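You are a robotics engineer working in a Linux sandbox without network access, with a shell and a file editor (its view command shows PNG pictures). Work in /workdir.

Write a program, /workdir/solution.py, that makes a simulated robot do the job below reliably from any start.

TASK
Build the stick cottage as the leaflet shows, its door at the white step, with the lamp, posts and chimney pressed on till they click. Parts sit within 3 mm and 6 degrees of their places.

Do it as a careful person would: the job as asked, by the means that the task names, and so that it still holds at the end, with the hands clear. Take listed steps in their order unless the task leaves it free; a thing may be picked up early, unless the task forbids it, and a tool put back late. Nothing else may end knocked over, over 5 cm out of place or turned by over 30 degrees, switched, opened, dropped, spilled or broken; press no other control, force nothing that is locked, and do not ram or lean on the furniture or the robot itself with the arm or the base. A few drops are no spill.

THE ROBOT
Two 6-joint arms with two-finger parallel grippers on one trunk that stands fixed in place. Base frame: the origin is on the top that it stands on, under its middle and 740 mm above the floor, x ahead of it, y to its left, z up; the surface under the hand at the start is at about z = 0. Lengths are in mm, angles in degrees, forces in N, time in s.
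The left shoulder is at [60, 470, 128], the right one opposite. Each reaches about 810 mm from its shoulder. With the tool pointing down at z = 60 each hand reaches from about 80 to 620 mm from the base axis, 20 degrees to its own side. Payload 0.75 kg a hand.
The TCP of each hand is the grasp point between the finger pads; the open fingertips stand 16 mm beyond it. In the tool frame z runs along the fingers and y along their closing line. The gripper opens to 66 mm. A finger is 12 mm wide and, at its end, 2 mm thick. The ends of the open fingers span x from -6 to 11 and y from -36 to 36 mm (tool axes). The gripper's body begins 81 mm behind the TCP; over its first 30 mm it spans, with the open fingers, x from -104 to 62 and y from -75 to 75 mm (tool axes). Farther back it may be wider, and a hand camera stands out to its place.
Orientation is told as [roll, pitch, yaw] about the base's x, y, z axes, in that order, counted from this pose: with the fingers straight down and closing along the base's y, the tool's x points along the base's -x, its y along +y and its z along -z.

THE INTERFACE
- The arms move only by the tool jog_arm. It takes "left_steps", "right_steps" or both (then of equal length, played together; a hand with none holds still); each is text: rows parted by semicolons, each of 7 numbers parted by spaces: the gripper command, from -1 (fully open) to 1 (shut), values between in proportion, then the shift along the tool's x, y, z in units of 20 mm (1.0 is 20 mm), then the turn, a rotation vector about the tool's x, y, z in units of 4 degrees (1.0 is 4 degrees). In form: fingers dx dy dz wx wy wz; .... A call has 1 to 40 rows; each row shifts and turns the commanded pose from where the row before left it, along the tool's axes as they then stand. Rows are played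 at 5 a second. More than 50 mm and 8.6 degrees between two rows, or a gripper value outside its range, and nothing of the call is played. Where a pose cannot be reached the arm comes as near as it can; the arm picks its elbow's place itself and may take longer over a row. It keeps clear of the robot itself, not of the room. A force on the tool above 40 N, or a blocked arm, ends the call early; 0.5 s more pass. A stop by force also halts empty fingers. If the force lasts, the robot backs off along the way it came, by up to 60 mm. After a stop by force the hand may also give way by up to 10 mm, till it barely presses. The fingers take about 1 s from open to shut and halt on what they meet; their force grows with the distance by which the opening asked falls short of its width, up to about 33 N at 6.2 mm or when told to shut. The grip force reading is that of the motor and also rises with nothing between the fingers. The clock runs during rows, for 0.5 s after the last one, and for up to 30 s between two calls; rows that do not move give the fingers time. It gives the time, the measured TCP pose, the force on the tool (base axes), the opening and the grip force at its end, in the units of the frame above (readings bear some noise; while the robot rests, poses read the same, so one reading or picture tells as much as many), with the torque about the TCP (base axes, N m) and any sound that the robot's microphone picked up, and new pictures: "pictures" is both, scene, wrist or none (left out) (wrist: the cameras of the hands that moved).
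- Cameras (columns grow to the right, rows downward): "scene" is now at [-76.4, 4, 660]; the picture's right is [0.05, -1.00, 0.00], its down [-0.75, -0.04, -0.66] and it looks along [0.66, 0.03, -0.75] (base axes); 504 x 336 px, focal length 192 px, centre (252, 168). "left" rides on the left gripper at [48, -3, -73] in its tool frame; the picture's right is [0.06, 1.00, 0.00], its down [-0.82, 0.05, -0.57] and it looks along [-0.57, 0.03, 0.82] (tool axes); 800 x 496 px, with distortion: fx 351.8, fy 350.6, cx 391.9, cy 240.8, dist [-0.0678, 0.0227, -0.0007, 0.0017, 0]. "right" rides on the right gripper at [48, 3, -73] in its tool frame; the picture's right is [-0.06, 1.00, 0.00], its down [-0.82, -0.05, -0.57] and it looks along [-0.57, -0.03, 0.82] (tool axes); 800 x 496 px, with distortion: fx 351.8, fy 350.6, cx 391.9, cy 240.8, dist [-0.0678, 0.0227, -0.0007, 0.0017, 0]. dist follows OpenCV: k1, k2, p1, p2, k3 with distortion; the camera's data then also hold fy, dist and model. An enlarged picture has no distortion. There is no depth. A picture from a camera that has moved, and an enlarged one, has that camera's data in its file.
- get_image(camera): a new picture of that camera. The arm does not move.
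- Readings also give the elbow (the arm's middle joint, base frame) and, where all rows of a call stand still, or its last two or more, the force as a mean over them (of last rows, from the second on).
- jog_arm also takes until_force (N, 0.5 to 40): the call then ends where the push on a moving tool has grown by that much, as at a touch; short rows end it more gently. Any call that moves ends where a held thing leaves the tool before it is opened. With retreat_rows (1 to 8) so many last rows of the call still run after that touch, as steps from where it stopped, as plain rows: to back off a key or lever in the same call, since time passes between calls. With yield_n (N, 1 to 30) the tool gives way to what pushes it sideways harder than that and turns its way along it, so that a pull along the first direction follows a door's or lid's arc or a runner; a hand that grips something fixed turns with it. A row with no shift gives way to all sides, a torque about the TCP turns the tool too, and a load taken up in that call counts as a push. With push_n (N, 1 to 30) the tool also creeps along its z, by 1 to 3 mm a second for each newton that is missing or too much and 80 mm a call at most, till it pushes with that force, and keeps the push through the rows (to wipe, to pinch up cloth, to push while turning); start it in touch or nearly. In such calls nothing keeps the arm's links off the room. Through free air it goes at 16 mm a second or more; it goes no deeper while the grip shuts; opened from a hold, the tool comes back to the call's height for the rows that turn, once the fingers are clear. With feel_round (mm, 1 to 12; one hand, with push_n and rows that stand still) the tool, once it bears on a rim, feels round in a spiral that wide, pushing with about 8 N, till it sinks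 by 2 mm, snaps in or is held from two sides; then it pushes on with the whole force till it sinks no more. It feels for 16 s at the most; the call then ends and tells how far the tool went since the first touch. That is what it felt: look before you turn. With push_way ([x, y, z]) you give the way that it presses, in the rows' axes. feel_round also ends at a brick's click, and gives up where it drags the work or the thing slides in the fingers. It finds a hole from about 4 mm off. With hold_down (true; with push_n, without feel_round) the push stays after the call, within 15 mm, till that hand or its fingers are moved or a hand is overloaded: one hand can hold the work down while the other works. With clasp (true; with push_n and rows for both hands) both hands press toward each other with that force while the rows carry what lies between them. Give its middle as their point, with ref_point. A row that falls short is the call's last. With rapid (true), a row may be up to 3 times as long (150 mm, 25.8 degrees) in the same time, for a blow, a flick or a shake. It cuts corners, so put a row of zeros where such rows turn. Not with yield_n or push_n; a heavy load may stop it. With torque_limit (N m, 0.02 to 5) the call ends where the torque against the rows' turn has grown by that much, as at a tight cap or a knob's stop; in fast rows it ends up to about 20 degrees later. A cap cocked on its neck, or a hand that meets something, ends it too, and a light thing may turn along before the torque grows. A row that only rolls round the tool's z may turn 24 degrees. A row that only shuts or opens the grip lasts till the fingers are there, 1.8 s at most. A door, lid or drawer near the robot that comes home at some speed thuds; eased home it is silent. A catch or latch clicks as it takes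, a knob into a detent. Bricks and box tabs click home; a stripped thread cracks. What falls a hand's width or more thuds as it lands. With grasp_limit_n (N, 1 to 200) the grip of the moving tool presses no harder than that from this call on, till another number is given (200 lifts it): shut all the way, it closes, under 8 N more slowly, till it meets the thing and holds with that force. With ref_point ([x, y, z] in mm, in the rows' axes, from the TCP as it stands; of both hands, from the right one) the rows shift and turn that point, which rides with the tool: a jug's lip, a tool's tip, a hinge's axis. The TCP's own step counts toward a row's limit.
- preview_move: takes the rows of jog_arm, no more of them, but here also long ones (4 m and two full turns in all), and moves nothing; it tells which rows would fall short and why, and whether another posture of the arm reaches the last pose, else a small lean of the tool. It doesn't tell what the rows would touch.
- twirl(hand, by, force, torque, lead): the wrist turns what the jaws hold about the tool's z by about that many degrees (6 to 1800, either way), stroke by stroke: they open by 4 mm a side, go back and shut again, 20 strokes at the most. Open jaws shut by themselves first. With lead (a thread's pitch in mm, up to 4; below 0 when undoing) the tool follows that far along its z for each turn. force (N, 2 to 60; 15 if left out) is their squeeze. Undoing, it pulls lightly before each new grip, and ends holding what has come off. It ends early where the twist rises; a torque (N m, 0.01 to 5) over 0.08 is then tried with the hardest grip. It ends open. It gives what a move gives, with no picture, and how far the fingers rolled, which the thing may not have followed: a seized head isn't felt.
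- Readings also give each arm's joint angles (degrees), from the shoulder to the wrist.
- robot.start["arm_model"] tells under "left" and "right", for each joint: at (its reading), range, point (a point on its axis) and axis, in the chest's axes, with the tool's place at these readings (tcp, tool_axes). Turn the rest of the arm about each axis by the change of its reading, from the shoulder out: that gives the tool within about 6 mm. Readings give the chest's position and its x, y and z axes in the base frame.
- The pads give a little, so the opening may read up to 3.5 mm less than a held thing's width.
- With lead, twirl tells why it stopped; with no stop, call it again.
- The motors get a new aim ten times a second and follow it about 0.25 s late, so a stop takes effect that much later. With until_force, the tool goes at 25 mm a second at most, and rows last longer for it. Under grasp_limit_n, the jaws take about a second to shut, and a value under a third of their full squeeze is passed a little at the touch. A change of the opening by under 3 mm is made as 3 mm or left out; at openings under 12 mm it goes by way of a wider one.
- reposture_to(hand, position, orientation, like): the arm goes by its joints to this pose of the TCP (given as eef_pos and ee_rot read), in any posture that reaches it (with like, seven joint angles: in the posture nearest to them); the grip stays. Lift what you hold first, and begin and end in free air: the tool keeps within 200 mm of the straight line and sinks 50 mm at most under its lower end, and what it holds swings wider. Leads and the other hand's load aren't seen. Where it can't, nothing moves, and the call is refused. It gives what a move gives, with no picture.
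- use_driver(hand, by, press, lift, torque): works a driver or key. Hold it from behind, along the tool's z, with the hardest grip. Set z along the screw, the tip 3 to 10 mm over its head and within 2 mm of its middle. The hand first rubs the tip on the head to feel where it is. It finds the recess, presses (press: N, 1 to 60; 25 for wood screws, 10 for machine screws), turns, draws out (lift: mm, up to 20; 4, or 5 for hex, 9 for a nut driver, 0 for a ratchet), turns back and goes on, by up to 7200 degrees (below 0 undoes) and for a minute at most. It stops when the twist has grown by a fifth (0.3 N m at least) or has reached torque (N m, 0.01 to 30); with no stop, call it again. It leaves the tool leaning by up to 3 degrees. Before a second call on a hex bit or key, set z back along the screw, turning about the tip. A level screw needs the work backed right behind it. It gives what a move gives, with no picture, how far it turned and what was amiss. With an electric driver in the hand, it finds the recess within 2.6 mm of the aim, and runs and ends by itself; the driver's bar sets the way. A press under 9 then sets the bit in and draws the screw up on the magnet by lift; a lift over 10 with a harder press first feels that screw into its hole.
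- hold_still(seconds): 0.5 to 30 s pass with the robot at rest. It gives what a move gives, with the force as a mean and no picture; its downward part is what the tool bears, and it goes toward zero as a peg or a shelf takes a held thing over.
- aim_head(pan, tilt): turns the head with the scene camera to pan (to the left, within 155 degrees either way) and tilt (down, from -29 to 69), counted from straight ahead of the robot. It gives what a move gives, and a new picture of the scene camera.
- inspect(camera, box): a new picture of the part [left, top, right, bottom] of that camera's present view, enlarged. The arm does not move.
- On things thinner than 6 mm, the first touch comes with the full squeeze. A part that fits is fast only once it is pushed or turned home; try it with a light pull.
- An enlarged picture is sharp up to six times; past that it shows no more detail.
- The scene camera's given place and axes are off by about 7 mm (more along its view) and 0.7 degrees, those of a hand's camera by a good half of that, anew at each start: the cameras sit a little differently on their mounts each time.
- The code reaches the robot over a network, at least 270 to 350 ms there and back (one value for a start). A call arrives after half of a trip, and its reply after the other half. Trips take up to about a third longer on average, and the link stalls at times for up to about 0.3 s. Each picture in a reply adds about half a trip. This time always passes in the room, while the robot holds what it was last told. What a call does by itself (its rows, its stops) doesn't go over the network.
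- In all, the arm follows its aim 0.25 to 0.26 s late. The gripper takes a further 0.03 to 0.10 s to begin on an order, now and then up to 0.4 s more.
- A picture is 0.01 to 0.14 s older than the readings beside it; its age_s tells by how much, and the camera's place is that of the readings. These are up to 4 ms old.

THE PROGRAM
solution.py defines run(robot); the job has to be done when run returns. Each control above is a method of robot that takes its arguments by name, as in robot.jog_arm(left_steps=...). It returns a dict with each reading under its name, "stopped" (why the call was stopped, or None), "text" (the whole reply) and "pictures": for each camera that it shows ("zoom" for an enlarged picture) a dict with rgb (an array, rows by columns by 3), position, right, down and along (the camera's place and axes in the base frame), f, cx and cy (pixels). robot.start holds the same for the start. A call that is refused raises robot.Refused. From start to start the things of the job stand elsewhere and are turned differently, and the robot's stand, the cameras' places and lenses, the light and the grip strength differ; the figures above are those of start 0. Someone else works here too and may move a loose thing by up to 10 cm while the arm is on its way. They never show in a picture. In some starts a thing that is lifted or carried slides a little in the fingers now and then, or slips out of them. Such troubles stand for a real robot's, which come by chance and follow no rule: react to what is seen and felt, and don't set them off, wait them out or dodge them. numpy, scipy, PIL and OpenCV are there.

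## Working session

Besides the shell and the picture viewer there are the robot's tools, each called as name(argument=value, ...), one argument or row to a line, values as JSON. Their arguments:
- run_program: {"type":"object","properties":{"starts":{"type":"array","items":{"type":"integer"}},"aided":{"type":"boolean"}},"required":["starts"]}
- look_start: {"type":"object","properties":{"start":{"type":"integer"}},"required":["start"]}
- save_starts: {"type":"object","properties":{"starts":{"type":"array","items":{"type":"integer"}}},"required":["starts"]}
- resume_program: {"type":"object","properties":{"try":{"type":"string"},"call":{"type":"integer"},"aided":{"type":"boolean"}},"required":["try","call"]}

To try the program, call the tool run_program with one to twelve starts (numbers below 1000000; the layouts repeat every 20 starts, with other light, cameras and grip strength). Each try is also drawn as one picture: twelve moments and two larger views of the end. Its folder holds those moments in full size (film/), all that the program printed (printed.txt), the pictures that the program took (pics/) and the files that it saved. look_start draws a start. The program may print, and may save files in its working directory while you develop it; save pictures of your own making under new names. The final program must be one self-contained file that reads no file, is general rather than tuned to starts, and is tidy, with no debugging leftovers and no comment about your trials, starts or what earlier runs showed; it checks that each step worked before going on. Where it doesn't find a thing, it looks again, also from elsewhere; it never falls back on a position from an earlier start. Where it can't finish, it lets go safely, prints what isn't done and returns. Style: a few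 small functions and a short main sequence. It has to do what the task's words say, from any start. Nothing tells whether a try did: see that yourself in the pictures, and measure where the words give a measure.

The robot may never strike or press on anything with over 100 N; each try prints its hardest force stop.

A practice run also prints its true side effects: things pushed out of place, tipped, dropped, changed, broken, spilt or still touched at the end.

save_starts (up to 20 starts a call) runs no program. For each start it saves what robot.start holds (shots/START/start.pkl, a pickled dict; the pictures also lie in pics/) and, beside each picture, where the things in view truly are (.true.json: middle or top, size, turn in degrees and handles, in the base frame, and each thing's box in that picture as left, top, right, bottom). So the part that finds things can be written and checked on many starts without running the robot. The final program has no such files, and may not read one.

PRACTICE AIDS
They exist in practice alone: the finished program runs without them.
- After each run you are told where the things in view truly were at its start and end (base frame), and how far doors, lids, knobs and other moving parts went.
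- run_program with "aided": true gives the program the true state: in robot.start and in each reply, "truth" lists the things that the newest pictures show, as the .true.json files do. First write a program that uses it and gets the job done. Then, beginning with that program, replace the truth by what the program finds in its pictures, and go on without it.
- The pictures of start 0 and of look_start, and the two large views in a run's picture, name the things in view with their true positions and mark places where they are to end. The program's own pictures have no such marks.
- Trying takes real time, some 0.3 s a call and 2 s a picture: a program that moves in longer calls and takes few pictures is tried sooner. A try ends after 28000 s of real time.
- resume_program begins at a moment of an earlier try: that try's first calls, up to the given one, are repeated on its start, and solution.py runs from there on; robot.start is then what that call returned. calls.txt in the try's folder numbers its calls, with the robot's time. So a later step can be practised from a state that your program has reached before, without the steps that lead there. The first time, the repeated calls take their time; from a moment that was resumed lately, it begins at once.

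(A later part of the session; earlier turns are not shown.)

run_program(
  starts=[429453,4,12,9,3,763899,652781,6015,0,6,11,17],
)

```text
start 429453: the program ran to its end; ended at 815 s after 408 calls; force stops 0; side effects: none; picture: runs/077_start429453/film.png
truly, at the start (base frame, mm): cottage plot middle [364.0, 80.0, 29.0], turned -90.0 degrees; plain wall middle [426.0, 385.0, 54.0], turned 0.0 degrees; window wall middle [309.0, 325.0, 54.0], turned 0.0 degrees; window wall middle [426.0, -235.0, 54.0], turned 0.0 degrees; door wall middle [309.0, -235.0, 54.0], turned 0.0 degrees; cottage roof middle [409.0, -115.0, 50.0], turned -90.0 degrees; battery puck lamp middle [274.0, -70.0, 32.0], turned -90.0 degrees; grooved post middle [319.0, 205.0, 59.0], turned -90.0 degrees; grooved post middle [409.0, 205.0, 59.0], turned -90.0 degrees; grooved post middle [319.0, 260.0, 59.0], turned -90.0 degrees; grooved post middle [409.0, 260.0, 59.0], turned -90.0 degrees; chimney stack middle [274.0, -155.0, 34.0], turned -90.0 degrees; blue craft board middle [364.0, 80.0, 16.0], turned -90.0 degrees; stick cottage leaflet middle [646.0, 179.0, 133.0], turned -89.0 degrees
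truly, at the end (base frame, mm): cottage plot middle [362.0, 80.0, 29.0], turned -90.0 degrees; plain wall middle [408.0, 80.0, 68.0], turned 90.0 degrees; window wall middle [362.0, 126.0, 68.0], turned 0.0 degrees; window wall middle [363.0, 35.0, 68.0], turned 0.0 degrees; door wall middle [317.0, 80.0, 68.0], turned 90.0 degrees; cottage roof middle [364.0, 79.0, 125.0], turned -90.0 degrees; battery puck lamp middle [362.0, 80.0, 46.0], turned -89.0 degrees; grooved post middle [318.0, 35.0, 63.0], turned -90.0 degrees; grooved post middle [408.0, 36.0, 63.0], turned -90.0 degrees; grooved post middle [317.0, 125.0, 63.0], turned -89.0 degrees; grooved post middle [407.0, 126.0, 63.0], turned -90.0 degrees; chimney stack middle [364.0, 48.0, 160.0], turned -90.0 degrees; blue craft board middle [364.0, 80.0, 16.0], turned -90.0 degrees; stick cottage leaflet middle [646.0, 179.0, 133.0], turned -89.0 degrees
 0.08  3.7  -0.25  0.13 -0.42]
  press 5 [ 1.62  0.59  1.83 -0.26 -0.23 -0.58]
     plot plot [-1.59 -0.04  0.2 ] 1 0.81
     plot roof [-1.6   0.64  0.78] 1 0.76
  ROOF OFF [-0.01  0.68  0.57] chimney [ 0.45  0.77  1.81 -0.25 -0.24 -0.56]
    nudge [ 0.45  0.77 -0.56]
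    nudge [-0.59 -0.33 -0.33]
     plot plot [-1.69 -0.07  0.22] 1 0.8
     plot roof [-2.    0.24  0.64] 1 0.74
  ROOF NOW [-0.31  0.31  0.42] chimney [-0.5  -0.23  1.81 -0.45 -0.14 -0.34] plot [-1.69 -0.07  0.22]
  press 15 [-0.94 -0.58  1.91 -0.54 -0.04 -0.3 ]
     plot plot [-1.73 -0.15  0.2 ] 1 0.81
     plot roof [-2.62 -0.6   0.05] 1 0.74
  ROOF OFF [-0.88 -0.45 -0.15] chimney [-0.84 -0.46  1.89 -0.54 -0.05 -0.31]
    nudge [-0.84 -0.46 -0.31]
    nudge [-1.74 -0.92  0.08]
    nudge [ 0.84  0.48 -0.19]
    nudge [-0.64 -0.72  0.09]
     plot plot [-1.73 -0.12  0.22] 1 0.81
     plot roof [-1.87 -0.09  0.46] 1 0.75
  ROOF NOW [-0.13  0.03  0.24] chimney [ 0.08  0.01  2.94 -0.28 -0.68  0.01] plot [-1.73 -0.12  0.22]
      !! 714.8 None ['heard: snap'] w 17.3
  press 18 [-0.4  -0.38  0.64 -0.67 -0.49 -0.01]
     plot roof [-2.22 -0.06  0.26] 1 0.78
  FINAL chimney [-0.06  0.02  0.39  0.28 -0.12 -0.42] 0.88
     plot plot [-1.73 -0.13  0.22] 1 0.82
     plot roof [-2.29 -0.27  0.23] 1 0.77
  ROOF END [-0.56 -0.14  0.01] plot [-1.73 -0.13  0.22] leans [0.02 0.41]
===== refasten True t 719.0
===== roof lean 30  t 719.0
  seen [ 0.1   0.3  -0.03 -0.15 -0.06  0.02] 0.9 0.0
  seen [-0.05  0.25 -0.11  0.03  0.05 -0.06] 0.79 0.0
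  at grasp [ 0.81 -0.1   1.04 -0.19 -0.19 -0.36]
  held [ 0.13 -0.12  0.87 -0.3   0.01 -0.28] w 17.3
     plot plot [-1.73 -0.17  0.2 ] 1 0.64
     held change [  0.44 -17.19  -6.58  -9.78   0.    -1.75] 0.69 5
     plot plot [-1.77 -0.13  0.23] 1 0.79
     held change [-1.04  0.07  0.29  0.07  0.56  0.47] 0.78 5
   by sight   [ 3.03  1.71 -7.25  0.53 -1.1  -0.35]
   by reading [ 0.42  0.16  3.05  0.03  0.05 -0.28]
   by reading [-0.57 -0.43  0.24 -0.17  0.27 -0.18]
     plot plot [-1.69 -0.08  0.28] 1 0.77
     held change [-0.37 -0.44 -0.52 -0.36  0.13  0.13] 0.79 5
   by sight   [-0.06  0.05  0.82  0.2   0.12 -0.26]
  in [-1.14  0.35  3.57 -0.41  0.11  0.47]
     plot plot [-1.7  -0.04  0.29] 1 0.79
     held change [ 0.   -0.18 -0.08 -0.09  0.04 -0.03] 0.8 1
  in by sight [-1.14  0.05  3.43 -0.5   0.16  0.44]
  down [-1.14  0.05  3.43 -0.5   0.16  0.44]
     plot plot [-1.69 -0.06  0.35] 1 0.85
  FINAL roof [ 1.15 -0.92  0.24  0.07 -0.06 -0.13] 0.84
CLICKS 6 t 814.1

start 4: the program ran to its end; ended at 797 s after 405 calls; force stops 0; side effects: none; picture: runs/077_start4/film.png
truly, at the start (base frame, mm): cottage plot middle [364.0, 80.0, 29.0], turned -90.0 degrees; plain wall middle [426.0, 385.0, 54.0], turned 0.0 degrees; window wall middle [309.0, 325.0, 54.0], turned 0.0 degrees; window wall middle [426.0, -235.0, 54.0], turned 0.0 degrees; door wall middle [309.0, -235.0, 54.0], turned 0.0 degrees; cottage roof middle [409.0, -115.0, 50.0], turned -90.0 degrees; battery puck lamp middle [274.0, -70.0, 32.0], turned -90.0 degrees; grooved post middle [319.0, 205.0, 59.0], turned -90.0 degrees; grooved post middle [409.0, 205.0, 59.0], turned -90.0 degrees; grooved post middle [319.0, 260.0, 59.0], turned -90.0 degrees; grooved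 post middle [409.0, 260.0, 59.0], turned -90.0 degrees; chimney stack middle [274.0, -155.0, 34.0], turned -90.0 degrees; blue craft board middle [364.0, 80.0, 16.0], turned -90.0 degrees; stick cottage leaflet middle [638.0, -18.0, 133.0], turned -89.0 degrees
truly, at the end (base frame, mm): cottage plot middle [361.0, 78.0, 29.0], turned -91.0 degrees; plain wall middle [406.0, 77.0, 68.0], turned 90.0 degrees; window wall middle [361.0, 123.0, 68.0], turned -1.0 degrees; window wall middle [361.0, 33.0, 68.0], turned -1.0 degrees; door wall middle [316.0, 79.0, 68.0], turned 89.0 degrees; cottage roof middle [362.0, 77.0, 125.0], turned -91.0 degrees; battery puck lamp middle [361.0, 78.0, 46.0], turned -90.0 degrees; grooved post middle [315.0, 34.0, 63.0], turned -90.0 degrees; grooved post middle [405.0, 33.0, 63.0], turned -90.0 degrees; grooved post middle [316.0, 124.0, 63.0], turned -90.0 degrees; grooved post middle [406.0, 123.0, 63.0], turned -90.0 degrees; chimney stack middle [361.0, 46.0, 160.0], turned -90.0 degrees; blue craft board middle [364.0, 80.0, 16.0], turned -90.0 degrees; stick cottage leaflet middle [638.0, -18.0, 133.0], turned -89.0 degrees
.32 -0.38] 1 0.76
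     held change [-0.08 -0.03  0.11  0.17  0.1  -0.29] 0.81 5
   by sight   [ 0.73 -0.12 -1.61 -0.53 -0.44  0.66]
  in [-0.86  0.69  7.95  1.09  0.04 -0.82]
  STIRRED [ 0.36 -0.34  1.84 -0.7   0.17  0.17]
     plot roof [-3.46 -2.73 -0.09] 1 0.73
     held change [ 0.2  -0.17  0.01 -0.28 -0.18 -0.6 ] 0.81 1
  in by sight [ 0.12 -0.15  1.87 -0.98 -0.03 -0.71]
  down [ 0.12 -0.15  1.87 -0.98 -0.03 -0.71]
  press 5 [ 0.85  0.32  1.87 -1.08 -0.12 -0.55]
     plot plot [-2.65 -2.09 -0.64] 1 0.83
     plot roof [-2.9  -2.4   0.13] 1 0.73
  ROOF OFF [-0.25 -0.31  0.77] chimney [ 0.4  -0.3   1.82 -1.09 -0.13 -0.01]
    nudge [ 0.4  -0.3  -0.01]
     plot plot [-2.63 -2.11 -0.65] 1 0.84
     plot roof [-2.86 -2.38  0.14] 1 0.73
  ROOF NOW [-0.22 -0.27  0.79] chimney [ 0.44 -0.25  1.8  -1.09 -0.14 -0.01] plot [-2.63 -2.11 -0.65]
      !! 689.3 None ['heard: snap'] w 17.7
  press 15 [ 0.77 -0.13  0.48 -1.29 -0.23  0.05]
     plot roof [-2.53 -1.87  0.27] 1 0.78
  FINAL chimney [ 0.01  0.14  0.28  0.59 -0.12 -0.13] 0.83
     plot plot [-2.6  -2.09 -0.63] 1 0.83
     plot roof [-2.56 -2.1   0.23] 1 0.73
  ROOF END [ 0.04 -0.01  0.86] plot [-2.6  -2.09 -0.63] leans [-0.01  0.47]
===== refasten True t 694.3
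===== roof lean 30  t 694.3
  seen [-0.2   0.24  0.04 -0.15  0.07  0.01] 0.92 0.0
  seen [-0.08  0.16 -0.11  0.08  0.02  0.03] 0.74 0.0
  at grasp [ 0.59  0.76  0.41 -0.03  0.23  0.25]
  held [ 0.3   0.52  0.78  0.2  -0.12 -0.  ] w 17.4
     plot plot [-2.48 -2.03 -0.49] 1 0.79
     held change [ 0.16 -0.43  0.29 -0.01 -0.08 -0.09] 0.79 5
     plot plot [-2.59 -2.1  -0.59] 1 0.78
     held change [-0.1  -0.03 -0.08  0.02  0.11 -0.13] 0.8 5
   by sight   [ 1.24  0.   -7.82  0.27 -0.51 -0.14]
   by reading [-0.91  1.58  2.08  0.09 -0.32  0.53]
   by reading [ 0.28  0.45  4.2   0.4  -0.16  0.21]
   by reading [ 0.1  -0.36 -4.64  0.08 -0.34  0.47]
   by reading [-0.34 -0.19  2.53  0.31 -0.07  0.25]
   by reading [ 0.29 -0.08 -0.32  0.1  -0.24  0.25]
     plot plot [-2.53 -2.06 -0.55] 1 0.78
     held change [ 0.04 -0.09 -0.06 -0.08  0.01 -0.04] 0.77 5
   by sight   [ 0.31  0.01 -0.24  0.18 -0.23  0.34]
  in [ 0.21 -0.29  3.48 -0.4   0.05 -0.27]
     plot plot [-2.57 -2.07 -0.57] 1 0.8
     held change [ 0.03 -0.04  0.35  0.12 -0.02 -0.02] 0.76 1
  in by sight [ 0.26 -0.29  3.88 -0.27  0.03 -0.27]
  down [ 0.26 -0.29  3.88 -0.27  0.03 -0.27]
     plot plot [-2.46 -1.88 -0.42] 1 0.82
  FINAL roof [ 0.39 -1.23  0.18  0.18 -0.13 -0.18] 0.82
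CLICKS 6 t 796.5

start 12: the program ran to its end; ended at 959 s after 439 calls; force stops 0; side effects: none; picture: runs/077_start12/film.png
truly, at the start (base frame, mm): cottage plot middle [367.0, 65.0, 29.0], turned -89.0 degrees; plain wall middle [422.0, 371.0, 54.0], turned 1.0 degrees; window wall middle [306.0, 308.0, 54.0], turned 1.0 degrees; window wall middle [437.0, -249.0, 54.0], turned 1.0 degrees; door wall middle [320.0, -252.0, 54.0], turned 1.0 degrees; cottage roof middle [417.0, -129.0, 50.0], turned -89.0 degrees; battery puck lamp middle [281.0, -88.0, 32.0], turned -89.0 degrees; grooved post middle [319.0, 189.0, 59.0], turned -89.0 degrees; grooved post middle [409.0, 191.0, 59.0], turned -89.0 degrees; grooved post middle [318.0, 243.0, 59.0], turned -89.0 degrees; grooved post middle [408.0, 246.0, 59.0], turned -89.0 degrees; chimney stack middle [283.0, -172.0, 34.0], turned -89.0 degrees; blue craft board middle [367.0, 65.0, 16.0], turned -89.0 degrees; stick cottage leaflet middle [646.0, 58.0, 133.0], turned -89.0 degrees
truly, at the end (base frame, mm): cottage plot middle [363.0, 71.0, 29.0], turned -88.0 degrees; plain wall middle [408.0, 72.0, 68.0], turned 92.0 degrees; window wall middle [361.0, 116.0, 68.0], turned 2.0 degrees; window wall middle [364.0, 26.0, 68.0], turned 2.0 degrees; door wall middle [317.0, 69.0, 68.0], turned 92.0 degrees; cottage roof middle [361.0, 70.0, 125.0], turned -88.0 degrees; battery puck lamp middle [363.0, 71.0, 46.0], turned -85.0 degrees; grooved post middle [319.0, 25.0, 63.0], turned -87.0 degrees; grooved post middle [409.0, 27.0, 63.0], turned -88.0 degrees; grooved post middle [316.0, 114.0, 63.0], turned -88.0 degrees; grooved post middle [406.0, 117.0, 63.0], turned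 -90.0 degrees; chimney stack middle [362.0, 39.0, 160.0], turned -88.0 degrees; blue craft board middle [367.0, 65.0, 16.0], turned -89.0 degrees; stick cottage leaflet middle [646.0, 58.0, 133.0], turned -89.0 degrees
 [ 0.62 -0.78  1.02 -0.19 -0.27  0.28]
     plot plot [-3.73  6.39  0.45] 1 0.85
     plot roof [-4.77  5.98  0.17] 1 0.77
  ROOF OFF [-1.04 -0.4  -0.28] chimney [-0.97 -0.68  1.08 -0.18 -0.26 -0.16]
    nudge [-0.97 -0.68 -0.16]
    nudge [-0.6   0.61  0.21]
     plot plot [-3.72  6.43  0.48] 1 0.83
     plot roof [-4.42  6.63  0.48] 1 0.76
  ROOF NOW [-0.7   0.21  0.  ] chimney [-0.64  0.56  1.23  0.19 -0.56  0.19] plot [-3.72  6.43  0.48]
      !! 830.1 None ['heard: snap'] w 17.7
  press 15 [-0.64  0.75  0.02  0.39 -0.58  0.09]
     plot roof [-4.21  6.92  0.35] 1 0.79
  FINAL chimney [ 0.05 -0.06 -0.1  -0.31 -0.01 -0.18] 0.88
     plot plot [-3.7   6.47  0.49] 1 0.83
     plot roof [-4.26  6.83  0.32] 1 0.71
  ROOF END [-0.56  0.37 -0.17] plot [-3.7   6.47  0.49] leans [-0.01  0.43]
===== refasten True t 834.2
===== roof lean 30  t 834.2
  seen [-0.07 -0.04 -0.02 -0.11 -0.02  0.11] 0.93 0.0
  seen [ 0.06  0.29 -0.14  0.09  0.04 -0.04] 0.76 0.0
  at grasp [-1.42 -0.4  -0.54  0.18 -0.25 -0.41]
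  held [-0.53 -0.13 -1.07 -0.07  0.48 -0.07] w 17.9
     plot plot [-4.32  6.22  0.35] 1 0.8
     held change [-0.03 -0.38  0.47  0.04 -0.06 -0.04] 0.79 5
     plot plot [-4.05  6.19  0.28] 1 0.76
     held change [ 0.38 -0.76 -0.3  -0.55 -0.23 -0.04] 0.79 5
   by sight   [-3.55  1.47 -9.59  0.42  0.24  0.23]
   by reading [ 1.8   0.97  7.47  0.77 -0.23  0.18]
   by reading [-0.5   0.94 -2.36  0.69 -0.05  0.08]
   by reading [-0.26 -0.85 -1.54  0.69 -0.05  0.08]
   by reading [ 0.05  0.45 -1.05  0.7   0.03 -0.07]
     plot plot [-4.29  6.27  0.54] 1 0.78
     held change [ 0.23 -0.8  -0.14 -0.47 -0.18 -0.11] 0.79 5
   by sight   [-0.44  1.32 -0.94  1.16  0.23  0.3 ]
   by reading [ 0.66 -1.01 -1.03  0.02 -0.08  0.54]
   by reading [-0.16  0.6   0.77  0.43  0.04  0.14]
     plot plot [-4.25  6.3   0.56] 1 0.8
     held change [ 0.09 -0.32 -0.15 -0.31 -0.09  0.04] 0.78 5
   by sight   [-0.2   0.95  0.93  0.74  0.14  0.13]
   by reading [0.35 0.28 0.17 0.56 0.33 0.43]
     plot plot [-4.25  6.29  0.54] 1 0.8
     held change [ 0.09 -0.4  -0.15 -0.25 -0.03  0.03] 0.78 5
   by sight   [0.29 0.69 0.36 0.82 0.36 0.37]
  in [-1.6  -0.12  1.64 -0.68 -0.03 -0.26]
     plot plot [-4.27  6.29  0.52] 1 0.82
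     held change [ 0.19 -0.24  0.21 -0.04 -0.08 -0.06] 0.79 1
  in by sight [-1.38 -0.35  1.88 -0.72 -0.11 -0.29]
  down [-1.38 -0.35  1.88 -0.72 -0.11 -0.29]
     plot plot [-4.25  6.35  0.59] 1 0.86
  FINAL roof [-1.3  -0.82  0.17  0.1  -0.04 -0.38] 0.83
CLICKS 6 t 958.7

start 9: the program ran to its end; ended at 858 s after 415 calls; force stops 0; side effects: none; picture: runs/077_start9/film.png
truly, at the start (base frame, mm): cottage plot middle [314.0, 80.0, 29.0], turned -90.0 degrees; plain wall middle [376.0, 385.0, 54.0], turned 0.0 degrees; window wall middle [259.0, 325.0, 54.0], turned 0.0 degrees; window wall middle [376.0, -235.0, 54.0], turned 0.0 degrees; door wall middle [259.0, -235.0, 54.0], turned 0.0 degrees; cottage roof middle [359.0, -115.0, 50.0], turned -90.0 degrees; battery puck lamp middle [224.0, -70.0, 32.0], turned -90.0 degrees; grooved post middle [269.0, 205.0, 59.0], turned -90.0 degrees; grooved post middle [359.0, 205.0, 59.0], turned -90.0 degrees; grooved post middle [269.0, 260.0, 59.0], turned -90.0 degrees; grooved post middle [359.0, 260.0, 59.0], turned -90.0 degrees; chimney stack middle [224.0, -155.0, 34.0], turned -90.0 degrees; blue craft board middle [314.0, 80.0, 16.0], turned -90.0 degrees; stick cottage leaflet middle [589.0, 80.0, 133.0], turned -90.0 degrees
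truly, at the end (base frame, mm): cottage plot middle [311.0, 80.0, 29.0], turned -91.0 degrees; plain wall middle [356.0, 80.0, 68.0], turned 89.0 degrees; window wall middle [311.0, 126.0, 68.0], turned -1.0 degrees; window wall middle [311.0, 36.0, 68.0], turned -1.0 degrees; door wall middle [266.0, 81.0, 68.0], turned 89.0 degrees; cottage roof middle [310.0, 80.0, 125.0], turned -91.0 degrees; battery puck lamp middle [311.0, 80.0, 46.0], turned -91.0 degrees; grooved post middle [265.0, 36.0, 63.0], turned -90.0 degrees; grooved post middle [355.0, 35.0, 63.0], turned -91.0 degrees; grooved post middle [267.0, 126.0, 63.0], turned -90.0 degrees; grooved post middle [357.0, 125.0, 63.0], turned -91.0 degrees; chimney stack middle [310.0, 49.0, 160.0], turned -90.0 degrees; blue craft board middle [314.0, 80.0, 16.0], turned -90.0 degrees; stick cottage leaflet middle [589.0, 80.0, 133.0], turned -90.0 degrees
0.15  0.07 -0.02 -0.3 ] 0.81 1
  in by sight [-0.38 -0.02  4.78 -0.44  0.13 -0.02]
  down [-0.38 -0.02  4.78 -0.44  0.13 -0.02]
  press 5 [-0.75  1.03  4.1  -0.33  0.32  0.05]
     plot plot [-2.81  0.21 -0.97] 1 0.81
     plot roof [-4.09  1.56 -1.  ] 1 0.77
  ROOF OFF [-1.31  1.33 -0.03] chimney [-1.6   1.53  4.1  -0.33  0.33 -0.08]
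    nudge [-1.6   1.53 -0.08]
    nudge [-0.32  0.05  0.15]
     plot plot [-2.81  0.19 -0.95] 1 0.81
     plot roof [-3.69  0.7  -0.52] 1 0.76
  ROOF NOW [-0.89  0.5   0.43] chimney [-0.36  0.05  4.16 -0.72 -0.13  0.15] plot [-2.81  0.19 -0.95]
  press 15 [ 0.08 -0.39  2.27 -1.02 -0.22  0.22]
     plot plot [-2.85  0.13 -1.03] 1 0.82
     plot roof [-3.07 -0.14 -0.36] 1 0.75
  ROOF OFF [-0.22 -0.27  0.67] chimney [ 0.2  -0.29  2.25 -1.02 -0.24  0.3 ]
    nudge [ 0.2  -0.29  0.3 ]
     plot plot [-2.82  0.16 -0.99] 1 0.78
     plot roof [-3.   -0.45 -0.39] 1 0.73
  ROOF NOW [-0.17 -0.62  0.59] chimney [ 0.1  -0.5   2.31 -1.04 -0.22  0.27] plot [-2.82  0.16 -0.99]
      !! 757.2 None ['heard: snap'] w 16.9
  press 18 [ 0.62  0.44  0.42 -1.14 -0.22  0.37]
     plot roof [-2.35  0.96 -0.49] 1 0.81
  FINAL chimney [-0.03 -0.13 -0.05  0.27  0.07  0.1 ] 0.87
     plot plot [-2.81  0.11 -1.01] 1 0.8
     plot roof [-2.41  0.82 -0.49] 1 0.76
  ROOF END [0.38 0.72 0.52] plot [-2.81  0.11 -1.01] leans [0.01 0.34]
===== refasten True t 761.5
===== roof lean 20  t 761.5
  seen [ 0.06  0.13 -0.3   0.04 -0.01  0.09] 0.81 0.0
  seen [-0.02  0.77 -0.02  0.15  0.05 -0.02] 0.73 0.0
  at grasp [-0.14 -0.5   0.63 -0.09  0.04  0.18]
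  held [ 0.71  0.82  0.89  0.33 -0.35 -0.3 ] w 17.2
     plot plot [-2.76  0.32 -0.91] 1 0.75
     held change [ 0.22 -0.48  0.34 -0.17 -0.03 -0.1 ] 0.79 5
     plot plot [-3.16  0.15 -0.88] 1 0.79
     held change [-0.59 -0.24 -0.16 -0.11  0.25  0.03] 0.78 5
   by sight   [ 0.88  2.82 -9.15  0.62 -0.44 -0.11]
   by reading [-0.9  -0.1   0.56  0.14 -0.07  0.21]
   by reading [-0.08 -0.58  0.43 -0.07 -0.25  0.25]
     plot plot [-3.12  0.17 -0.9 ] 1 0.77
     held change [-0.18 -0.15  0.02 -0.    0.03  0.1 ] 0.78 5
   by sight   [ 0.11 -0.44  0.44 -0.06 -0.27  0.13]
  in [-1.18  0.18  0.82 -0.03  0.29  0.11]
     plot plot [-3.14  0.16 -0.93] 1 0.81
     held change [ 0.   -0.01  0.28  0.07  0.03 -0.02] 0.79 1
  in by sight [-1.17  0.19  1.15  0.04  0.32  0.13]
  down [-1.17  0.19  1.15  0.04  0.32  0.13]
     plot plot [-3.14  0.05 -0.89] 1 0.79
  FINAL roof [-0.88 -0.11  0.    0.11  0.02  0.09] 0.82
CLICKS 6 t 857.7

start 3: the program ran to its end; ended at 961 s after 463 calls; force stops 0; side effects: none; picture: runs/077_start3/film.png
truly, at the start (base frame, mm): cottage plot middle [364.0, -70.0, 29.0], turned -90.0 degrees; plain wall middle [426.0, 235.0, 54.0], turned 0.0 degrees; window wall middle [309.0, 175.0, 54.0], turned 0.0 degrees; window wall middle [426.0, -385.0, 54.0], turned 0.0 degrees; door wall middle [309.0, -385.0, 54.0], turned 0.0 degrees; cottage roof middle [409.0, -265.0, 50.0], turned -90.0 degrees; battery puck lamp middle [274.0, -220.0, 32.0], turned -90.0 degrees; grooved post middle [319.0, 55.0, 59.0], turned -90.0 degrees; grooved post middle [409.0, 55.0, 59.0], turned -90.0 degrees; grooved post middle [319.0, 110.0, 59.0], turned -90.0 degrees; grooved post middle [409.0, 110.0, 59.0], turned -90.0 degrees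; chimney stack middle [274.0, -305.0, 34.0], turned -90.0 degrees; blue craft board middle [364.0, -70.0, 16.0], turned -90.0 degrees; stick cottage leaflet middle [643.0, -95.0, 133.0], turned -88.0 degrees
truly, at the end (base frame, mm): cottage plot middle [361.0, -62.0, 29.0], turned -91.0 degrees; plain wall middle [405.0, -63.0, 68.0], turned -91.0 degrees; window wall middle [362.0, -17.0, 68.0], turned -1.0 degrees; window wall middle [359.0, -107.0, 68.0], turned -1.0 degrees; door wall middle [316.0, -61.0, 68.0], turned 89.0 degrees; cottage roof middle [360.0, -62.0, 125.0], turned -92.0 degrees; battery puck lamp middle [361.0, -62.0, 46.0], turned -91.0 degrees; grooved post middle [315.0, -106.0, 63.0], turned -89.0 degrees; grooved post middle [405.0, -108.0, 63.0], turned -91.0 degrees; grooved post middle [317.0, -16.0, 63.0], turned -91.0 degrees; grooved post middle [407.0, -18.0, 63.0], turned -91.0 degrees; chimney stack middle [359.0, -93.0, 160.0], turned -92.0 degrees; blue craft board middle [364.0, -70.0, 16.0], turned -90.0 degrees; stick cottage leaflet middle [643.0, -95.0, 133.0], turned -88.0 degrees
.22  0.26  0.15]
    nudge [-1.87 -1.21  0.15]
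    nudge [-1.53 -0.82  0.15]
    nudge [-1.17 -0.58 -0.05]
    nudge [ 1.   -0.25 -0.05]
     plot plot [-3.51  7.2  -1.35] 1 0.8
     plot roof [-3.13  6.65 -0.63] 1 0.71
  ROOF NOW [ 0.4  -0.54  0.73] chimney [ 0.38 -0.39  2.83  0.07 -0.35 -0.02] plot [-3.51  7.2  -1.35]
  press 18 [-0.56 -1.12  1.91 -0.22 -0.04 -0.02]
     plot plot [-3.55  7.19 -1.35] 1 0.8
     plot roof [-3.59  6.15 -1.39] 1 0.73
  ROOF OFF [-0.02 -1.04 -0.04] chimney [-0.49 -1.13  1.85 -0.23 -0.04 -0.02]
    nudge [-0.49 -1.13 -0.02]
    nudge [-0.11 -0.88 -0.01]
    nudge [-0.24  0.5  -0.02]
     plot plot [-3.55  7.21 -1.35] 1 0.8
     plot roof [-3.47  7.33 -1.26] 1 0.73
  ROOF NOW [0.07 0.12 0.09] chimney [-0.23  0.52  3.84  0.28 -0.16 -0.02] plot [-3.55  7.21 -1.35]
      !! 839.7 None ['heard: snap'] w 16.7
  press 21 [ 0.45  1.12  0.43  0.09  0.15 -0.02]
     plot roof [-3.11  8.15 -1.22] 1 0.74
  FINAL chimney [-0.23 -0.01  0.52 -0.15  0.25 -0.4 ] 0.86
     plot plot [-3.48  7.28 -1.32] 1 0.8
     plot roof [-3.17  8.06 -1.21] 1 0.72
  ROOF END [0.29 0.79 0.11] plot [-3.48  7.28 -1.32] leans [0.01 0.01]
===== refasten True t 843.7
===== roof lean 0  t 843.7
  seen [ 0.1   0.57 -0.04  0.35  0.04 -0.01] 0.87 0.0
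  seen [ 0.28 -0.21 -0.08  0.01 -0.02 -0.03] 0.88 0.0
  at grasp [-0.48  0.19  0.07 -0.02  0.02  0.38]
  held [-0.55  1.05  0.13 -0.01  0.17  0.54] w 16.7
     plot plot [-3.68  7.25 -1.52] 1 0.77
     held change [-0.11 -0.02  0.46 -0.21 -0.1   0.02] 0.79 5
     plot plot [-3.66  7.24 -1.5 ] 1 0.79
     held change [ 0.28  0.02 -0.06  0.01 -0.07 -0.26] 0.79 5
   by sight   [ 1.17  0.6  -9.05  0.23 -0.34  0.35]
   by reading [ 0.33  0.45  1.22  0.33 -0.15  0.29]
     plot plot [-3.59  7.19 -1.43] 1 0.81
     held change [-0.03 -0.21 -0.11  0.   -0.01 -0.01] 0.78 5
   by sight   [ 0.46  0.65  1.34  0.32 -0.13  0.37]
   by reading [-0.88 -0.96  0.83  0.01 -0.21  0.27]
   by reading [ 0.21 -0.58 -1.02 -0.08 -0.01  0.37]
     plot plot [-3.55  7.24 -1.35] 1 0.78
     held change [-0.04 -0.12 -0.08 -0.03 -0.01  0.05] 0.75 5
   by sight   [ 0.33 -0.34 -0.93 -0.04 -0.01  0.39]
  in [-0.54  0.97  4.    0.14  0.01 -0.32]
     plot plot [-3.56  7.21 -1.42] 1 0.8
     held change [ 0.2   0.01  0.05 -0.05 -0.03 -0.17] 0.79 1
  in by sight [-0.29  1.01  4.04  0.08 -0.03 -0.44]
  down [-0.29  1.01  4.04  0.08 -0.03 -0.44]
     plot plot [-3.54  7.32 -1.35] 1 0.82
  FINAL roof [-0.45  0.66  0.37  0.12 -0.05 -0.6 ] 0.82
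CLICKS 6 t 960.8

start 763899: the program ran to its end; ended at 789 s after 398 calls; force stops 0; side effects: none; picture: runs/077_start763899/film.png
truly, at the start (base frame, mm): cottage plot middle [216.0, 39.0, 29.0], turned -89.0 degrees; plain wall middle [275.0, 345.0, 54.0], turned 1.0 degrees; window wall middle [158.0, 283.0, 54.0], turned 1.0 degrees; window wall middle [281.0, -275.0, 54.0], turned 1.0 degrees; door wall middle [164.0, -277.0, 54.0], turned 1.0 degrees; cottage roof middle [263.0, -156.0, 50.0], turned -89.0 degrees; battery puck lamp middle [127.0, -112.0, 32.0], turned -89.0 degrees; grooved post middle [169.0, 164.0, 59.0], turned -89.0 degrees; grooved post middle [259.0, 164.0, 59.0], turned -89.0 degrees; grooved post middle [169.0, 219.0, 59.0], turned -89.0 degrees; grooved post middle [259.0, 219.0, 59.0], turned -89.0 degrees; chimney stack middle [128.0, -197.0, 34.0], turned -89.0 degrees; stick cottage leaflet middle [495.0, 14.0, 133.0], turned -88.0 degrees; blue craft board middle [216.0, 39.0, 16.0], turned -89.0 degrees
truly, at the end (base frame, mm): cottage plot middle [210.0, 44.0, 29.0], turned -90.0 degrees; plain wall middle [255.0, 44.0, 68.0], turned -90.0 degrees; window wall middle [210.0, 89.0, 68.0], turned 0.0 degrees; window wall middle [210.0, -1.0, 68.0], turned 0.0 degrees; door wall middle [165.0, 44.0, 68.0], turned 90.0 degrees; cottage roof middle [210.0, 44.0, 125.0], turned -90.0 degrees; battery puck lamp middle [210.0, 44.0, 46.0], turned -90.0 degrees; grooved post middle [166.0, -1.0, 63.0], turned -89.0 degrees; grooved post middle [256.0, -1.0, 63.0], turned -89.0 degrees; grooved post middle [165.0, 89.0, 63.0], turned -89.0 degrees; grooved post middle [255.0, 89.0, 63.0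], turned -90.0 degrees; chimney stack middle [210.0, 13.0, 160.0], turned -90.0 degrees; blue craft board middle [216.0, 39.0, 16.0], turned -89.0 degrees; stick cottage leaflet middle [495.0, 14.0, 133.0], turned -88.0 degrees
6.22  5.08 -0.56] 1 0.7
     held change [-0.04  0.04 -0.02  0.07  0.04  0.22] 0.86 5
   by sight   [ 0.18 -0.37  0.99  0.04  0.08 -0.09]
  in [-0.45  0.58  8.18  0.55 -0.28  0.17]
  STIRRED [ 0.23 -0.28  4.17 -0.35  0.42 -0.07]
     plot roof [-6.12  4.99 -0.51] 1 0.71
     held change [ 0.01  0.05 -0.13 -0.03  0.01 -0.15] 0.81 1
  in by sight [ 0.14 -0.1   4.   -0.38  0.42 -0.28]
  down [ 0.14 -0.1   4.   -0.38  0.42 -0.28]
  press 5 [ 0.15 -0.2   1.71 -0.78  0.62 -0.3 ]
     plot plot [-5.36  5.08 -0.32] 1 0.78
     plot roof [-6.03  4.98 -0.48] 1 0.69
  ROOF OFF [-0.67 -0.1  -0.16] chimney [-0.68 -0.3   1.69 -0.78  0.61 -0.49]
    nudge [-0.68 -0.3  -0.49]
     plot plot [-5.36  5.05 -0.33] 1 0.78
     plot roof [-6.    4.97 -0.48] 1 0.7
  ROOF NOW [-0.64 -0.08 -0.14] chimney [-0.64 -0.24  1.72 -0.78  0.6  -0.48] plot [-5.36  5.05 -0.33]
      !! 682.8 None ['heard: snap'] w 16.7
  press 15 [-0.59  0.1   0.42 -0.88  0.7  -0.48]
     plot roof [-5.83  5.12 -0.41] 1 0.74
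  FINAL chimney [-0.05  0.17  0.42  0.16 -0.04 -0.55] 0.85
     plot plot [-5.3   4.98 -0.34] 1 0.78
     plot roof [-5.87  5.02 -0.41] 1 0.76
  ROOF END [-0.57  0.04 -0.06] plot [-5.3   4.98 -0.34] leans [-0.01 -0.02]
===== refasten True t 686.9
===== roof lean 0  t 686.9
  seen [ 0.14  0.39 -0.14 -0.02 -0.   -0.06] 0.76 0.0
  seen [ 0.    0.04  0.04 -0.08 -0.06  0.02] 0.69 0.0
  at grasp [ 0.06  0.06  0.04 -0.02 -0.09 -0.06]
  held [-0.01 -0.02  0.08 -0.34 -0.06  0.09] w 16.8
     plot plot [-5.38  5.06 -0.33] 1 0.79
     held change [ 0.09 -0.25  0.48 -0.   -0.03  0.01] 0.75 5
     plot plot [-5.29  5.12 -0.27] 1 0.78
     held change [-0.17 -0.37 -0.12 -0.12 -0.06  0.23] 0.74 5
   by sight   [ 2.33  1.99 -4.42  0.99 -0.72 -0.33]
   by reading [ 0.24 -0.91  1.99 -0.04 -0.2   0.33]
   by reading [-1.73  0.11 -0.69 -0.24  0.3   0.33]
   by reading [1.17 0.44 0.47 0.25 0.11 0.25]
   by reading [-0.67  0.84  0.22  0.16  0.1   0.35]
   by reading [ 0.23 -0.31  0.48  0.05  0.11  0.34]
     plot plot [-5.21  5.22 -0.19] 1 0.76
     held change [ 0.03 -0.12  0.12 -0.02 -0.03  0.04] 0.76 5
   by sight   [ 0.32 -0.05  0.35  0.08  0.14  0.37]
  in [-0.7   0.05  2.45 -0.08 -0.15 -0.29]
     plot plot [-5.31  5.01 -0.33] 1 0.78
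     held change [ 0.14  0.06 -0.08 -0.   -0.02 -0.05] 0.75 1
  in by sight [-0.45  0.41  2.38 -0.08 -0.17 -0.2 ]
  down [-0.45  0.41  2.38 -0.08 -0.17 -0.2 ]
     plot plot [-5.26  5.1  -0.26] 1 0.76
  FINAL roof [-0.42  0.04  0.34  0.   -0.05 -0.21] 0.79
CLICKS 6 t 788.7

start 652781: the program ran to its end; ended at 369 s after 171 calls; force stops 0; side effects: none; picture: runs/077_start652781/film.png
truly, at the start (base frame, mm): cottage plot middle [315.0, 52.0, 29.0], turned -90.0 degrees; plain wall middle [376.0, 357.0, 54.0], turned 0.0 degrees; window wall middle [259.0, 296.0, 54.0], turned 0.0 degrees; window wall middle [378.0, -263.0, 54.0], turned 0.0 degrees; door wall middle [261.0, -264.0, 54.0], turned 0.0 degrees; cottage roof middle [361.0, -143.0, 50.0], turned -90.0 degrees; battery puck lamp middle [226.0, -99.0, 32.0], turned -90.0 degrees; grooved post middle [270.0, 176.0, 59.0], turned -90.0 degrees; grooved post middle [360.0, 177.0, 59.0], turned -90.0 degrees; grooved post middle [269.0, 231.0, 59.0], turned -90.0 degrees; grooved post middle [359.0, 232.0, 59.0], turned -90.0 degrees; chimney stack middle [226.0, -184.0, 34.0], turned -90.0 degrees; blue craft board middle [315.0, 52.0, 16.0], turned -90.0 degrees; stick cottage leaflet middle [587.0, -18.0, 133.0], turned -90.0 degrees
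truly, at the end (base frame, mm): cottage plot middle [314.0, 54.0, 29.0], turned -90.0 degrees; plain wall middle [375.0, 357.0, 54.0], turned 0.0 degrees; window wall middle [259.0, 296.0, 54.0], turned 0.0 degrees; window wall middle [379.0, -263.0, 54.0], turned 0.0 degrees; door wall middle [262.0, -264.0, 54.0], turned 0.0 degrees; cottage roof middle [361.0, -143.0, 50.0], turned -90.0 degrees; battery puck lamp middle [226.0, -99.0, 32.0], turned -90.0 degrees; grooved post middle [270.0, 9.0, 63.0], turned -90.0 degrees; grooved post middle [360.0, 9.0, 63.0], turned -89.0 degrees; grooved post middle [269.0, 99.0, 63.0], turned -89.0 degrees; grooved post middle [359.0, 99.0, 63.0], turned -90.0 degrees; chimney stack middle [226.0, -184.0, 34.0], turned -90.0 degrees; blue craft board middle [315.0, 52.0, 16.0], turned -90.0 degrees; stick cottage leaflet middle [587.0, -18.0, 133.0], turned -90.0 degrees
 press 5 [-0.74  0.39  1.79  0.36  0.83  0.25]
      !! 202.8 None ['heard: snap'] w 15.0
  press 15 [-0.77  0.01  0.51  0.46  0.93  0.25]
     plot plot [-2.26  1.83  0.2 ] 1 0.71
  FINAL back left post [-0.78 -0.26  0.37 -0.16  0.48  1.3 ] 0.67
===== front left post lean 0  t 207.0
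  seen [ 0.08 -0.06  0.01 -0.05 -0.04 -0.19] 0.87 0.0
  seen [-0.08  0.04 -0.17 -0.   -0.24  0.1 ] 0.82 0.0
  at grasp [ 0.26 -0.88 -0.59 -0.11  0.2   0.68]
  held [ 0.3   0.62  0.23  0.53 -0.22  0.5 ] w 15.4
     plot plot [-2.12  1.87  0.07] 1 0.71
     held change [ 0.18 -1.12  1.17 -0.92 -0.35 -0.97] 0.71 5
   by sight   [ -2.14   2.88 -12.93   1.13   0.48   0.69]
   by reading [-0.29 -0.53 -0.93 -0.11 -0.06 -0.2 ]
     plot plot [-2.14  1.91  0.08] 1 0.7
     held change [ 0.14 -0.07 -0.35 -0.07 -0.23  0.09] 0.72 5
   by sight   [-0.44 -0.39 -0.61 -0.04  0.17 -0.26]
  in [ 0.07 -0.5   8.03 -0.15 -0.2   0.23]
  STIRRED [ 0.08 -0.65  7.96 -0.27 -0.12 -0.06]
  STIRRED [ 0.55 -0.14  4.45  0.13 -0.01 -0.05]
     plot plot [-1.64  1.63 -0.18] 1 0.74
     held change [-0.32  0.12 -0.09  0.07  0.45  0.41] 0.73 1
  in by sight [-0.42  0.05  4.31  0.21  0.43  0.66]
  down [-0.42  0.05  4.31  0.21  0.43  0.66]
  press 5 [0.1  0.22 1.8  0.41 0.43 0.58]
      !! 259.7 None ['heard: snap'] w 15.0
  press 15 [0.24 0.35 0.37 0.42 0.33 0.6 ]
     plot plot [-0.97  1.68 -0.25] 1 0.71
  FINAL front left post [-1.31 -0.72  0.59 -0.56  0.77  1.52] 0.71
===== plain wall lean 0  t 263.8
  seen [-0.25 -0.03  0.03 -0.04  0.01 -0.  ] 0.99 0.0
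  seen [-0.12  0.    0.01 -0.02 -0.02 -0.02] 0.89 0.0
  at grasp [-0.25 -0.45  0.3   0.02  0.09 -0.15]
  held [-0.17 -0.02  0.63 -0.05 -0.04 -0.01] w 2.9
     plot plot [-1.06  1.58 -0.42] 1 0.73
     held change [ 0.89  0.13 -0.03  0.04 -0.38 -0.08] 0.88 5
   by sight   [-1.93 -2.   -7.75 -0.57 -0.05 -0.33]
   by reading [ 1.71 -0.27 -2.96 -0.05 -0.05 -0.07]
   by reading [ 0.29 -2.21  4.59 -0.72 -0.57 -0.04]
   by reading [-1.96  2.25 -4.79 -0.16 -0.13 -0.16]
   by reading [ 1.67  0.93  2.81 -0.14 -0.26 -0.13]
   by reading [ 0.01 -0.75 -0.37 -0.13 -0.15  0.  ]
   by reading [ 0.01  0.54 -0.09 -0.05 -0.15 -0.29]
     plot plot [-1.03  1.58 -0.43] 1 0.72
     held change [ 0.08  0.17 -0.56  0.11  0.08 -0.05] 0.85 5
   by sight   [ 0.23  0.49  0.5   0.06 -0.31 -0.25]
  in [-0.95 -0.46 59.55 -0.    0.49 -0.16]
Stopped: the left arm does not reach that far. Not built in: plain wall, left window wall, right window wall, door wall, roof, chimney
CLICKS 4 t 368.8

start 6015: the program ran to its end; ended at 348 s after 167 calls; force stops 0; side effects: none; picture: runs/077_start6015/film.png
truly, at the start (base frame, mm): cottage plot middle [214.0, -20.0, 29.0], turned -90.0 degrees; plain wall middle [276.0, 285.0, 54.0], turned 0.0 degrees; window wall middle [159.0, 225.0, 54.0], turned 0.0 degrees; window wall middle [276.0, -335.0, 54.0], turned 0.0 degrees; door wall middle [159.0, -335.0, 54.0], turned 0.0 degrees; cottage roof middle [259.0, -215.0, 50.0], turned -90.0 degrees; battery puck lamp middle [124.0, -170.0, 32.0], turned -90.0 degrees; grooved post middle [169.0, 105.0, 59.0], turned -90.0 degrees; grooved post middle [259.0, 105.0, 59.0], turned -90.0 degrees; grooved post middle [169.0, 160.0, 59.0], turned -90.0 degrees; grooved post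 middle [259.0, 160.0, 59.0], turned -90.0 degrees; chimney stack middle [124.0, -255.0, 34.0], turned -90.0 degrees; stick cottage leaflet middle [490.0, -65.0, 133.0], turned -92.0 degrees; blue craft board middle [214.0, -20.0, 16.0], turned -90.0 degrees
truly, at the end (base frame, mm): cottage plot middle [213.0, -17.0, 29.0], turned -90.0 degrees; plain wall middle [276.0, 287.0, 54.0], turned 0.0 degrees; window wall middle [159.0, 225.0, 54.0], turned 0.0 degrees; window wall middle [276.0, -335.0, 54.0], turned 0.0 degrees; door wall middle [159.0, -335.0, 54.0], turned 0.0 degrees; cottage roof middle [259.0, -215.0, 50.0], turned -90.0 degrees; battery puck lamp middle [124.0, -170.0, 32.0], turned -90.0 degrees; grooved post middle [168.0, -62.0, 63.0], turned -90.0 degrees; grooved post middle [258.0, -61.0, 63.0], turned -89.0 degrees; grooved post middle [168.0, 28.0, 63.0], turned -89.0 degrees; grooved post middle [258.0, 29.0, 63.0], turned -90.0 degrees; chimney stack middle [124.0, -255.0, 34.0], turned -90.0 degrees; blue craft board middle [214.0, -20.0, 16.0], turned -90.0 degrees; stick cottage leaflet middle [490.0, -65.0, 133.0], turned -92.0 degrees
.14] 0.75 1
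  in by sight [0.12 0.02 4.81 0.05 0.06 0.12]
  down [0.12 0.02 4.81 0.05 0.06 0.12]
  press 5 [0.12 0.62 1.21 0.05 0.06 0.03]
      !! 200.1 None ['heard: snap'] w 15.2
  press 15 [-0.14  0.28 -0.01 -0.16 -0.04 -0.16]
     plot plot [-0.93  1.34 -0.25] 1 0.76
  FINAL back left post [-1.19 -0.19 -0.15 -0.2   0.94  0.3 ] 0.69
===== front left post lean 0  t 204.2
  seen [ 0.02  0.12  0.02  0.03 -0.04  0.2 ] 0.81 0.0
  seen [-0.14 -0.11 -0.15 -0.13 -0.17 -0.28] 0.78 0.0
  at grasp [ 0.19  0.05  0.23 -0.17  0.43 -0.42]
  held [-0.37 -0.65  1.12 -0.65 -0.24 -0.41] w 15.2
     plot plot [-0.83  1.38 -0.27] 1 0.74
     held change [ 0.03  0.    0.07  0.03  0.03 -0.5 ] 0.71 5
   by sight   [  0.75   1.05 -14.37   0.34   0.13   0.45]
   by reading [-1.18  1.51  0.96 -0.06 -0.18  0.11]
   by reading [-0.35  0.18  1.49 -0.06  0.03  0.21]
     plot plot [-0.88  1.34 -0.28] 1 0.74
     held change [-0.03  0.16  0.13  0.16  0.04  0.05] 0.65 5
   by sight   [-0.39 -0.09  1.33 -0.24 -0.02  0.15]
  in [ 0.32 -0.91  8.34 -0.16  0.   -0.14]
  STIRRED [ 0.33 -0.82  8.34 -0.16 -0.    0.06]
  STIRRED [-0.2   0.94  4.28  0.14  0.1   0.07]
     plot plot [-0.99  1.96 -0.42] 1 0.75
     held change [-0.58  0.04 -0.2   0.01  0.42  0.76] 0.65 1
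  in by sight [-0.78  0.2   4.    0.16  0.51  0.98]
  down [-0.78  0.2   4.    0.16  0.51  0.98]
  press 5 [-0.98  0.88  1.13  0.46  0.51  0.99]
      !! 261.0 None ['heard: snap'] w 15.2
  press 15 [-0.88  1.   -0.16  0.56  0.51  0.99]
     plot plot [-1.19  2.45 -0.43] 1 0.73
  FINAL front left post [-1.26 -0.28  0.27 -0.34  0.69  2.82] 0.72
===== plain wall lean 5  t 265.1
  seen [-0.27 -0.07 -0.01 -0.1   0.17 -0.  ] 0.99 0.0
  seen [-0.14 -0.34 -0.04 -0.22  0.08  0.04] 0.88 0.0
  at grasp [-0.18 -1.02 -0.28 -0.21 -0.3  -0.07]
  held [-0.64  0.6   0.53  0.61  0.47  0.04] w 2.8
     plot plot [-1.14  2.29 -0.54] 1 0.7
     held change [ 1.05 -0.5   0.23 -0.51 -0.89  0.08] 0.89 5
   by sight   [ 0.58 -0.24 -9.33  0.48 -0.64 -0.23]
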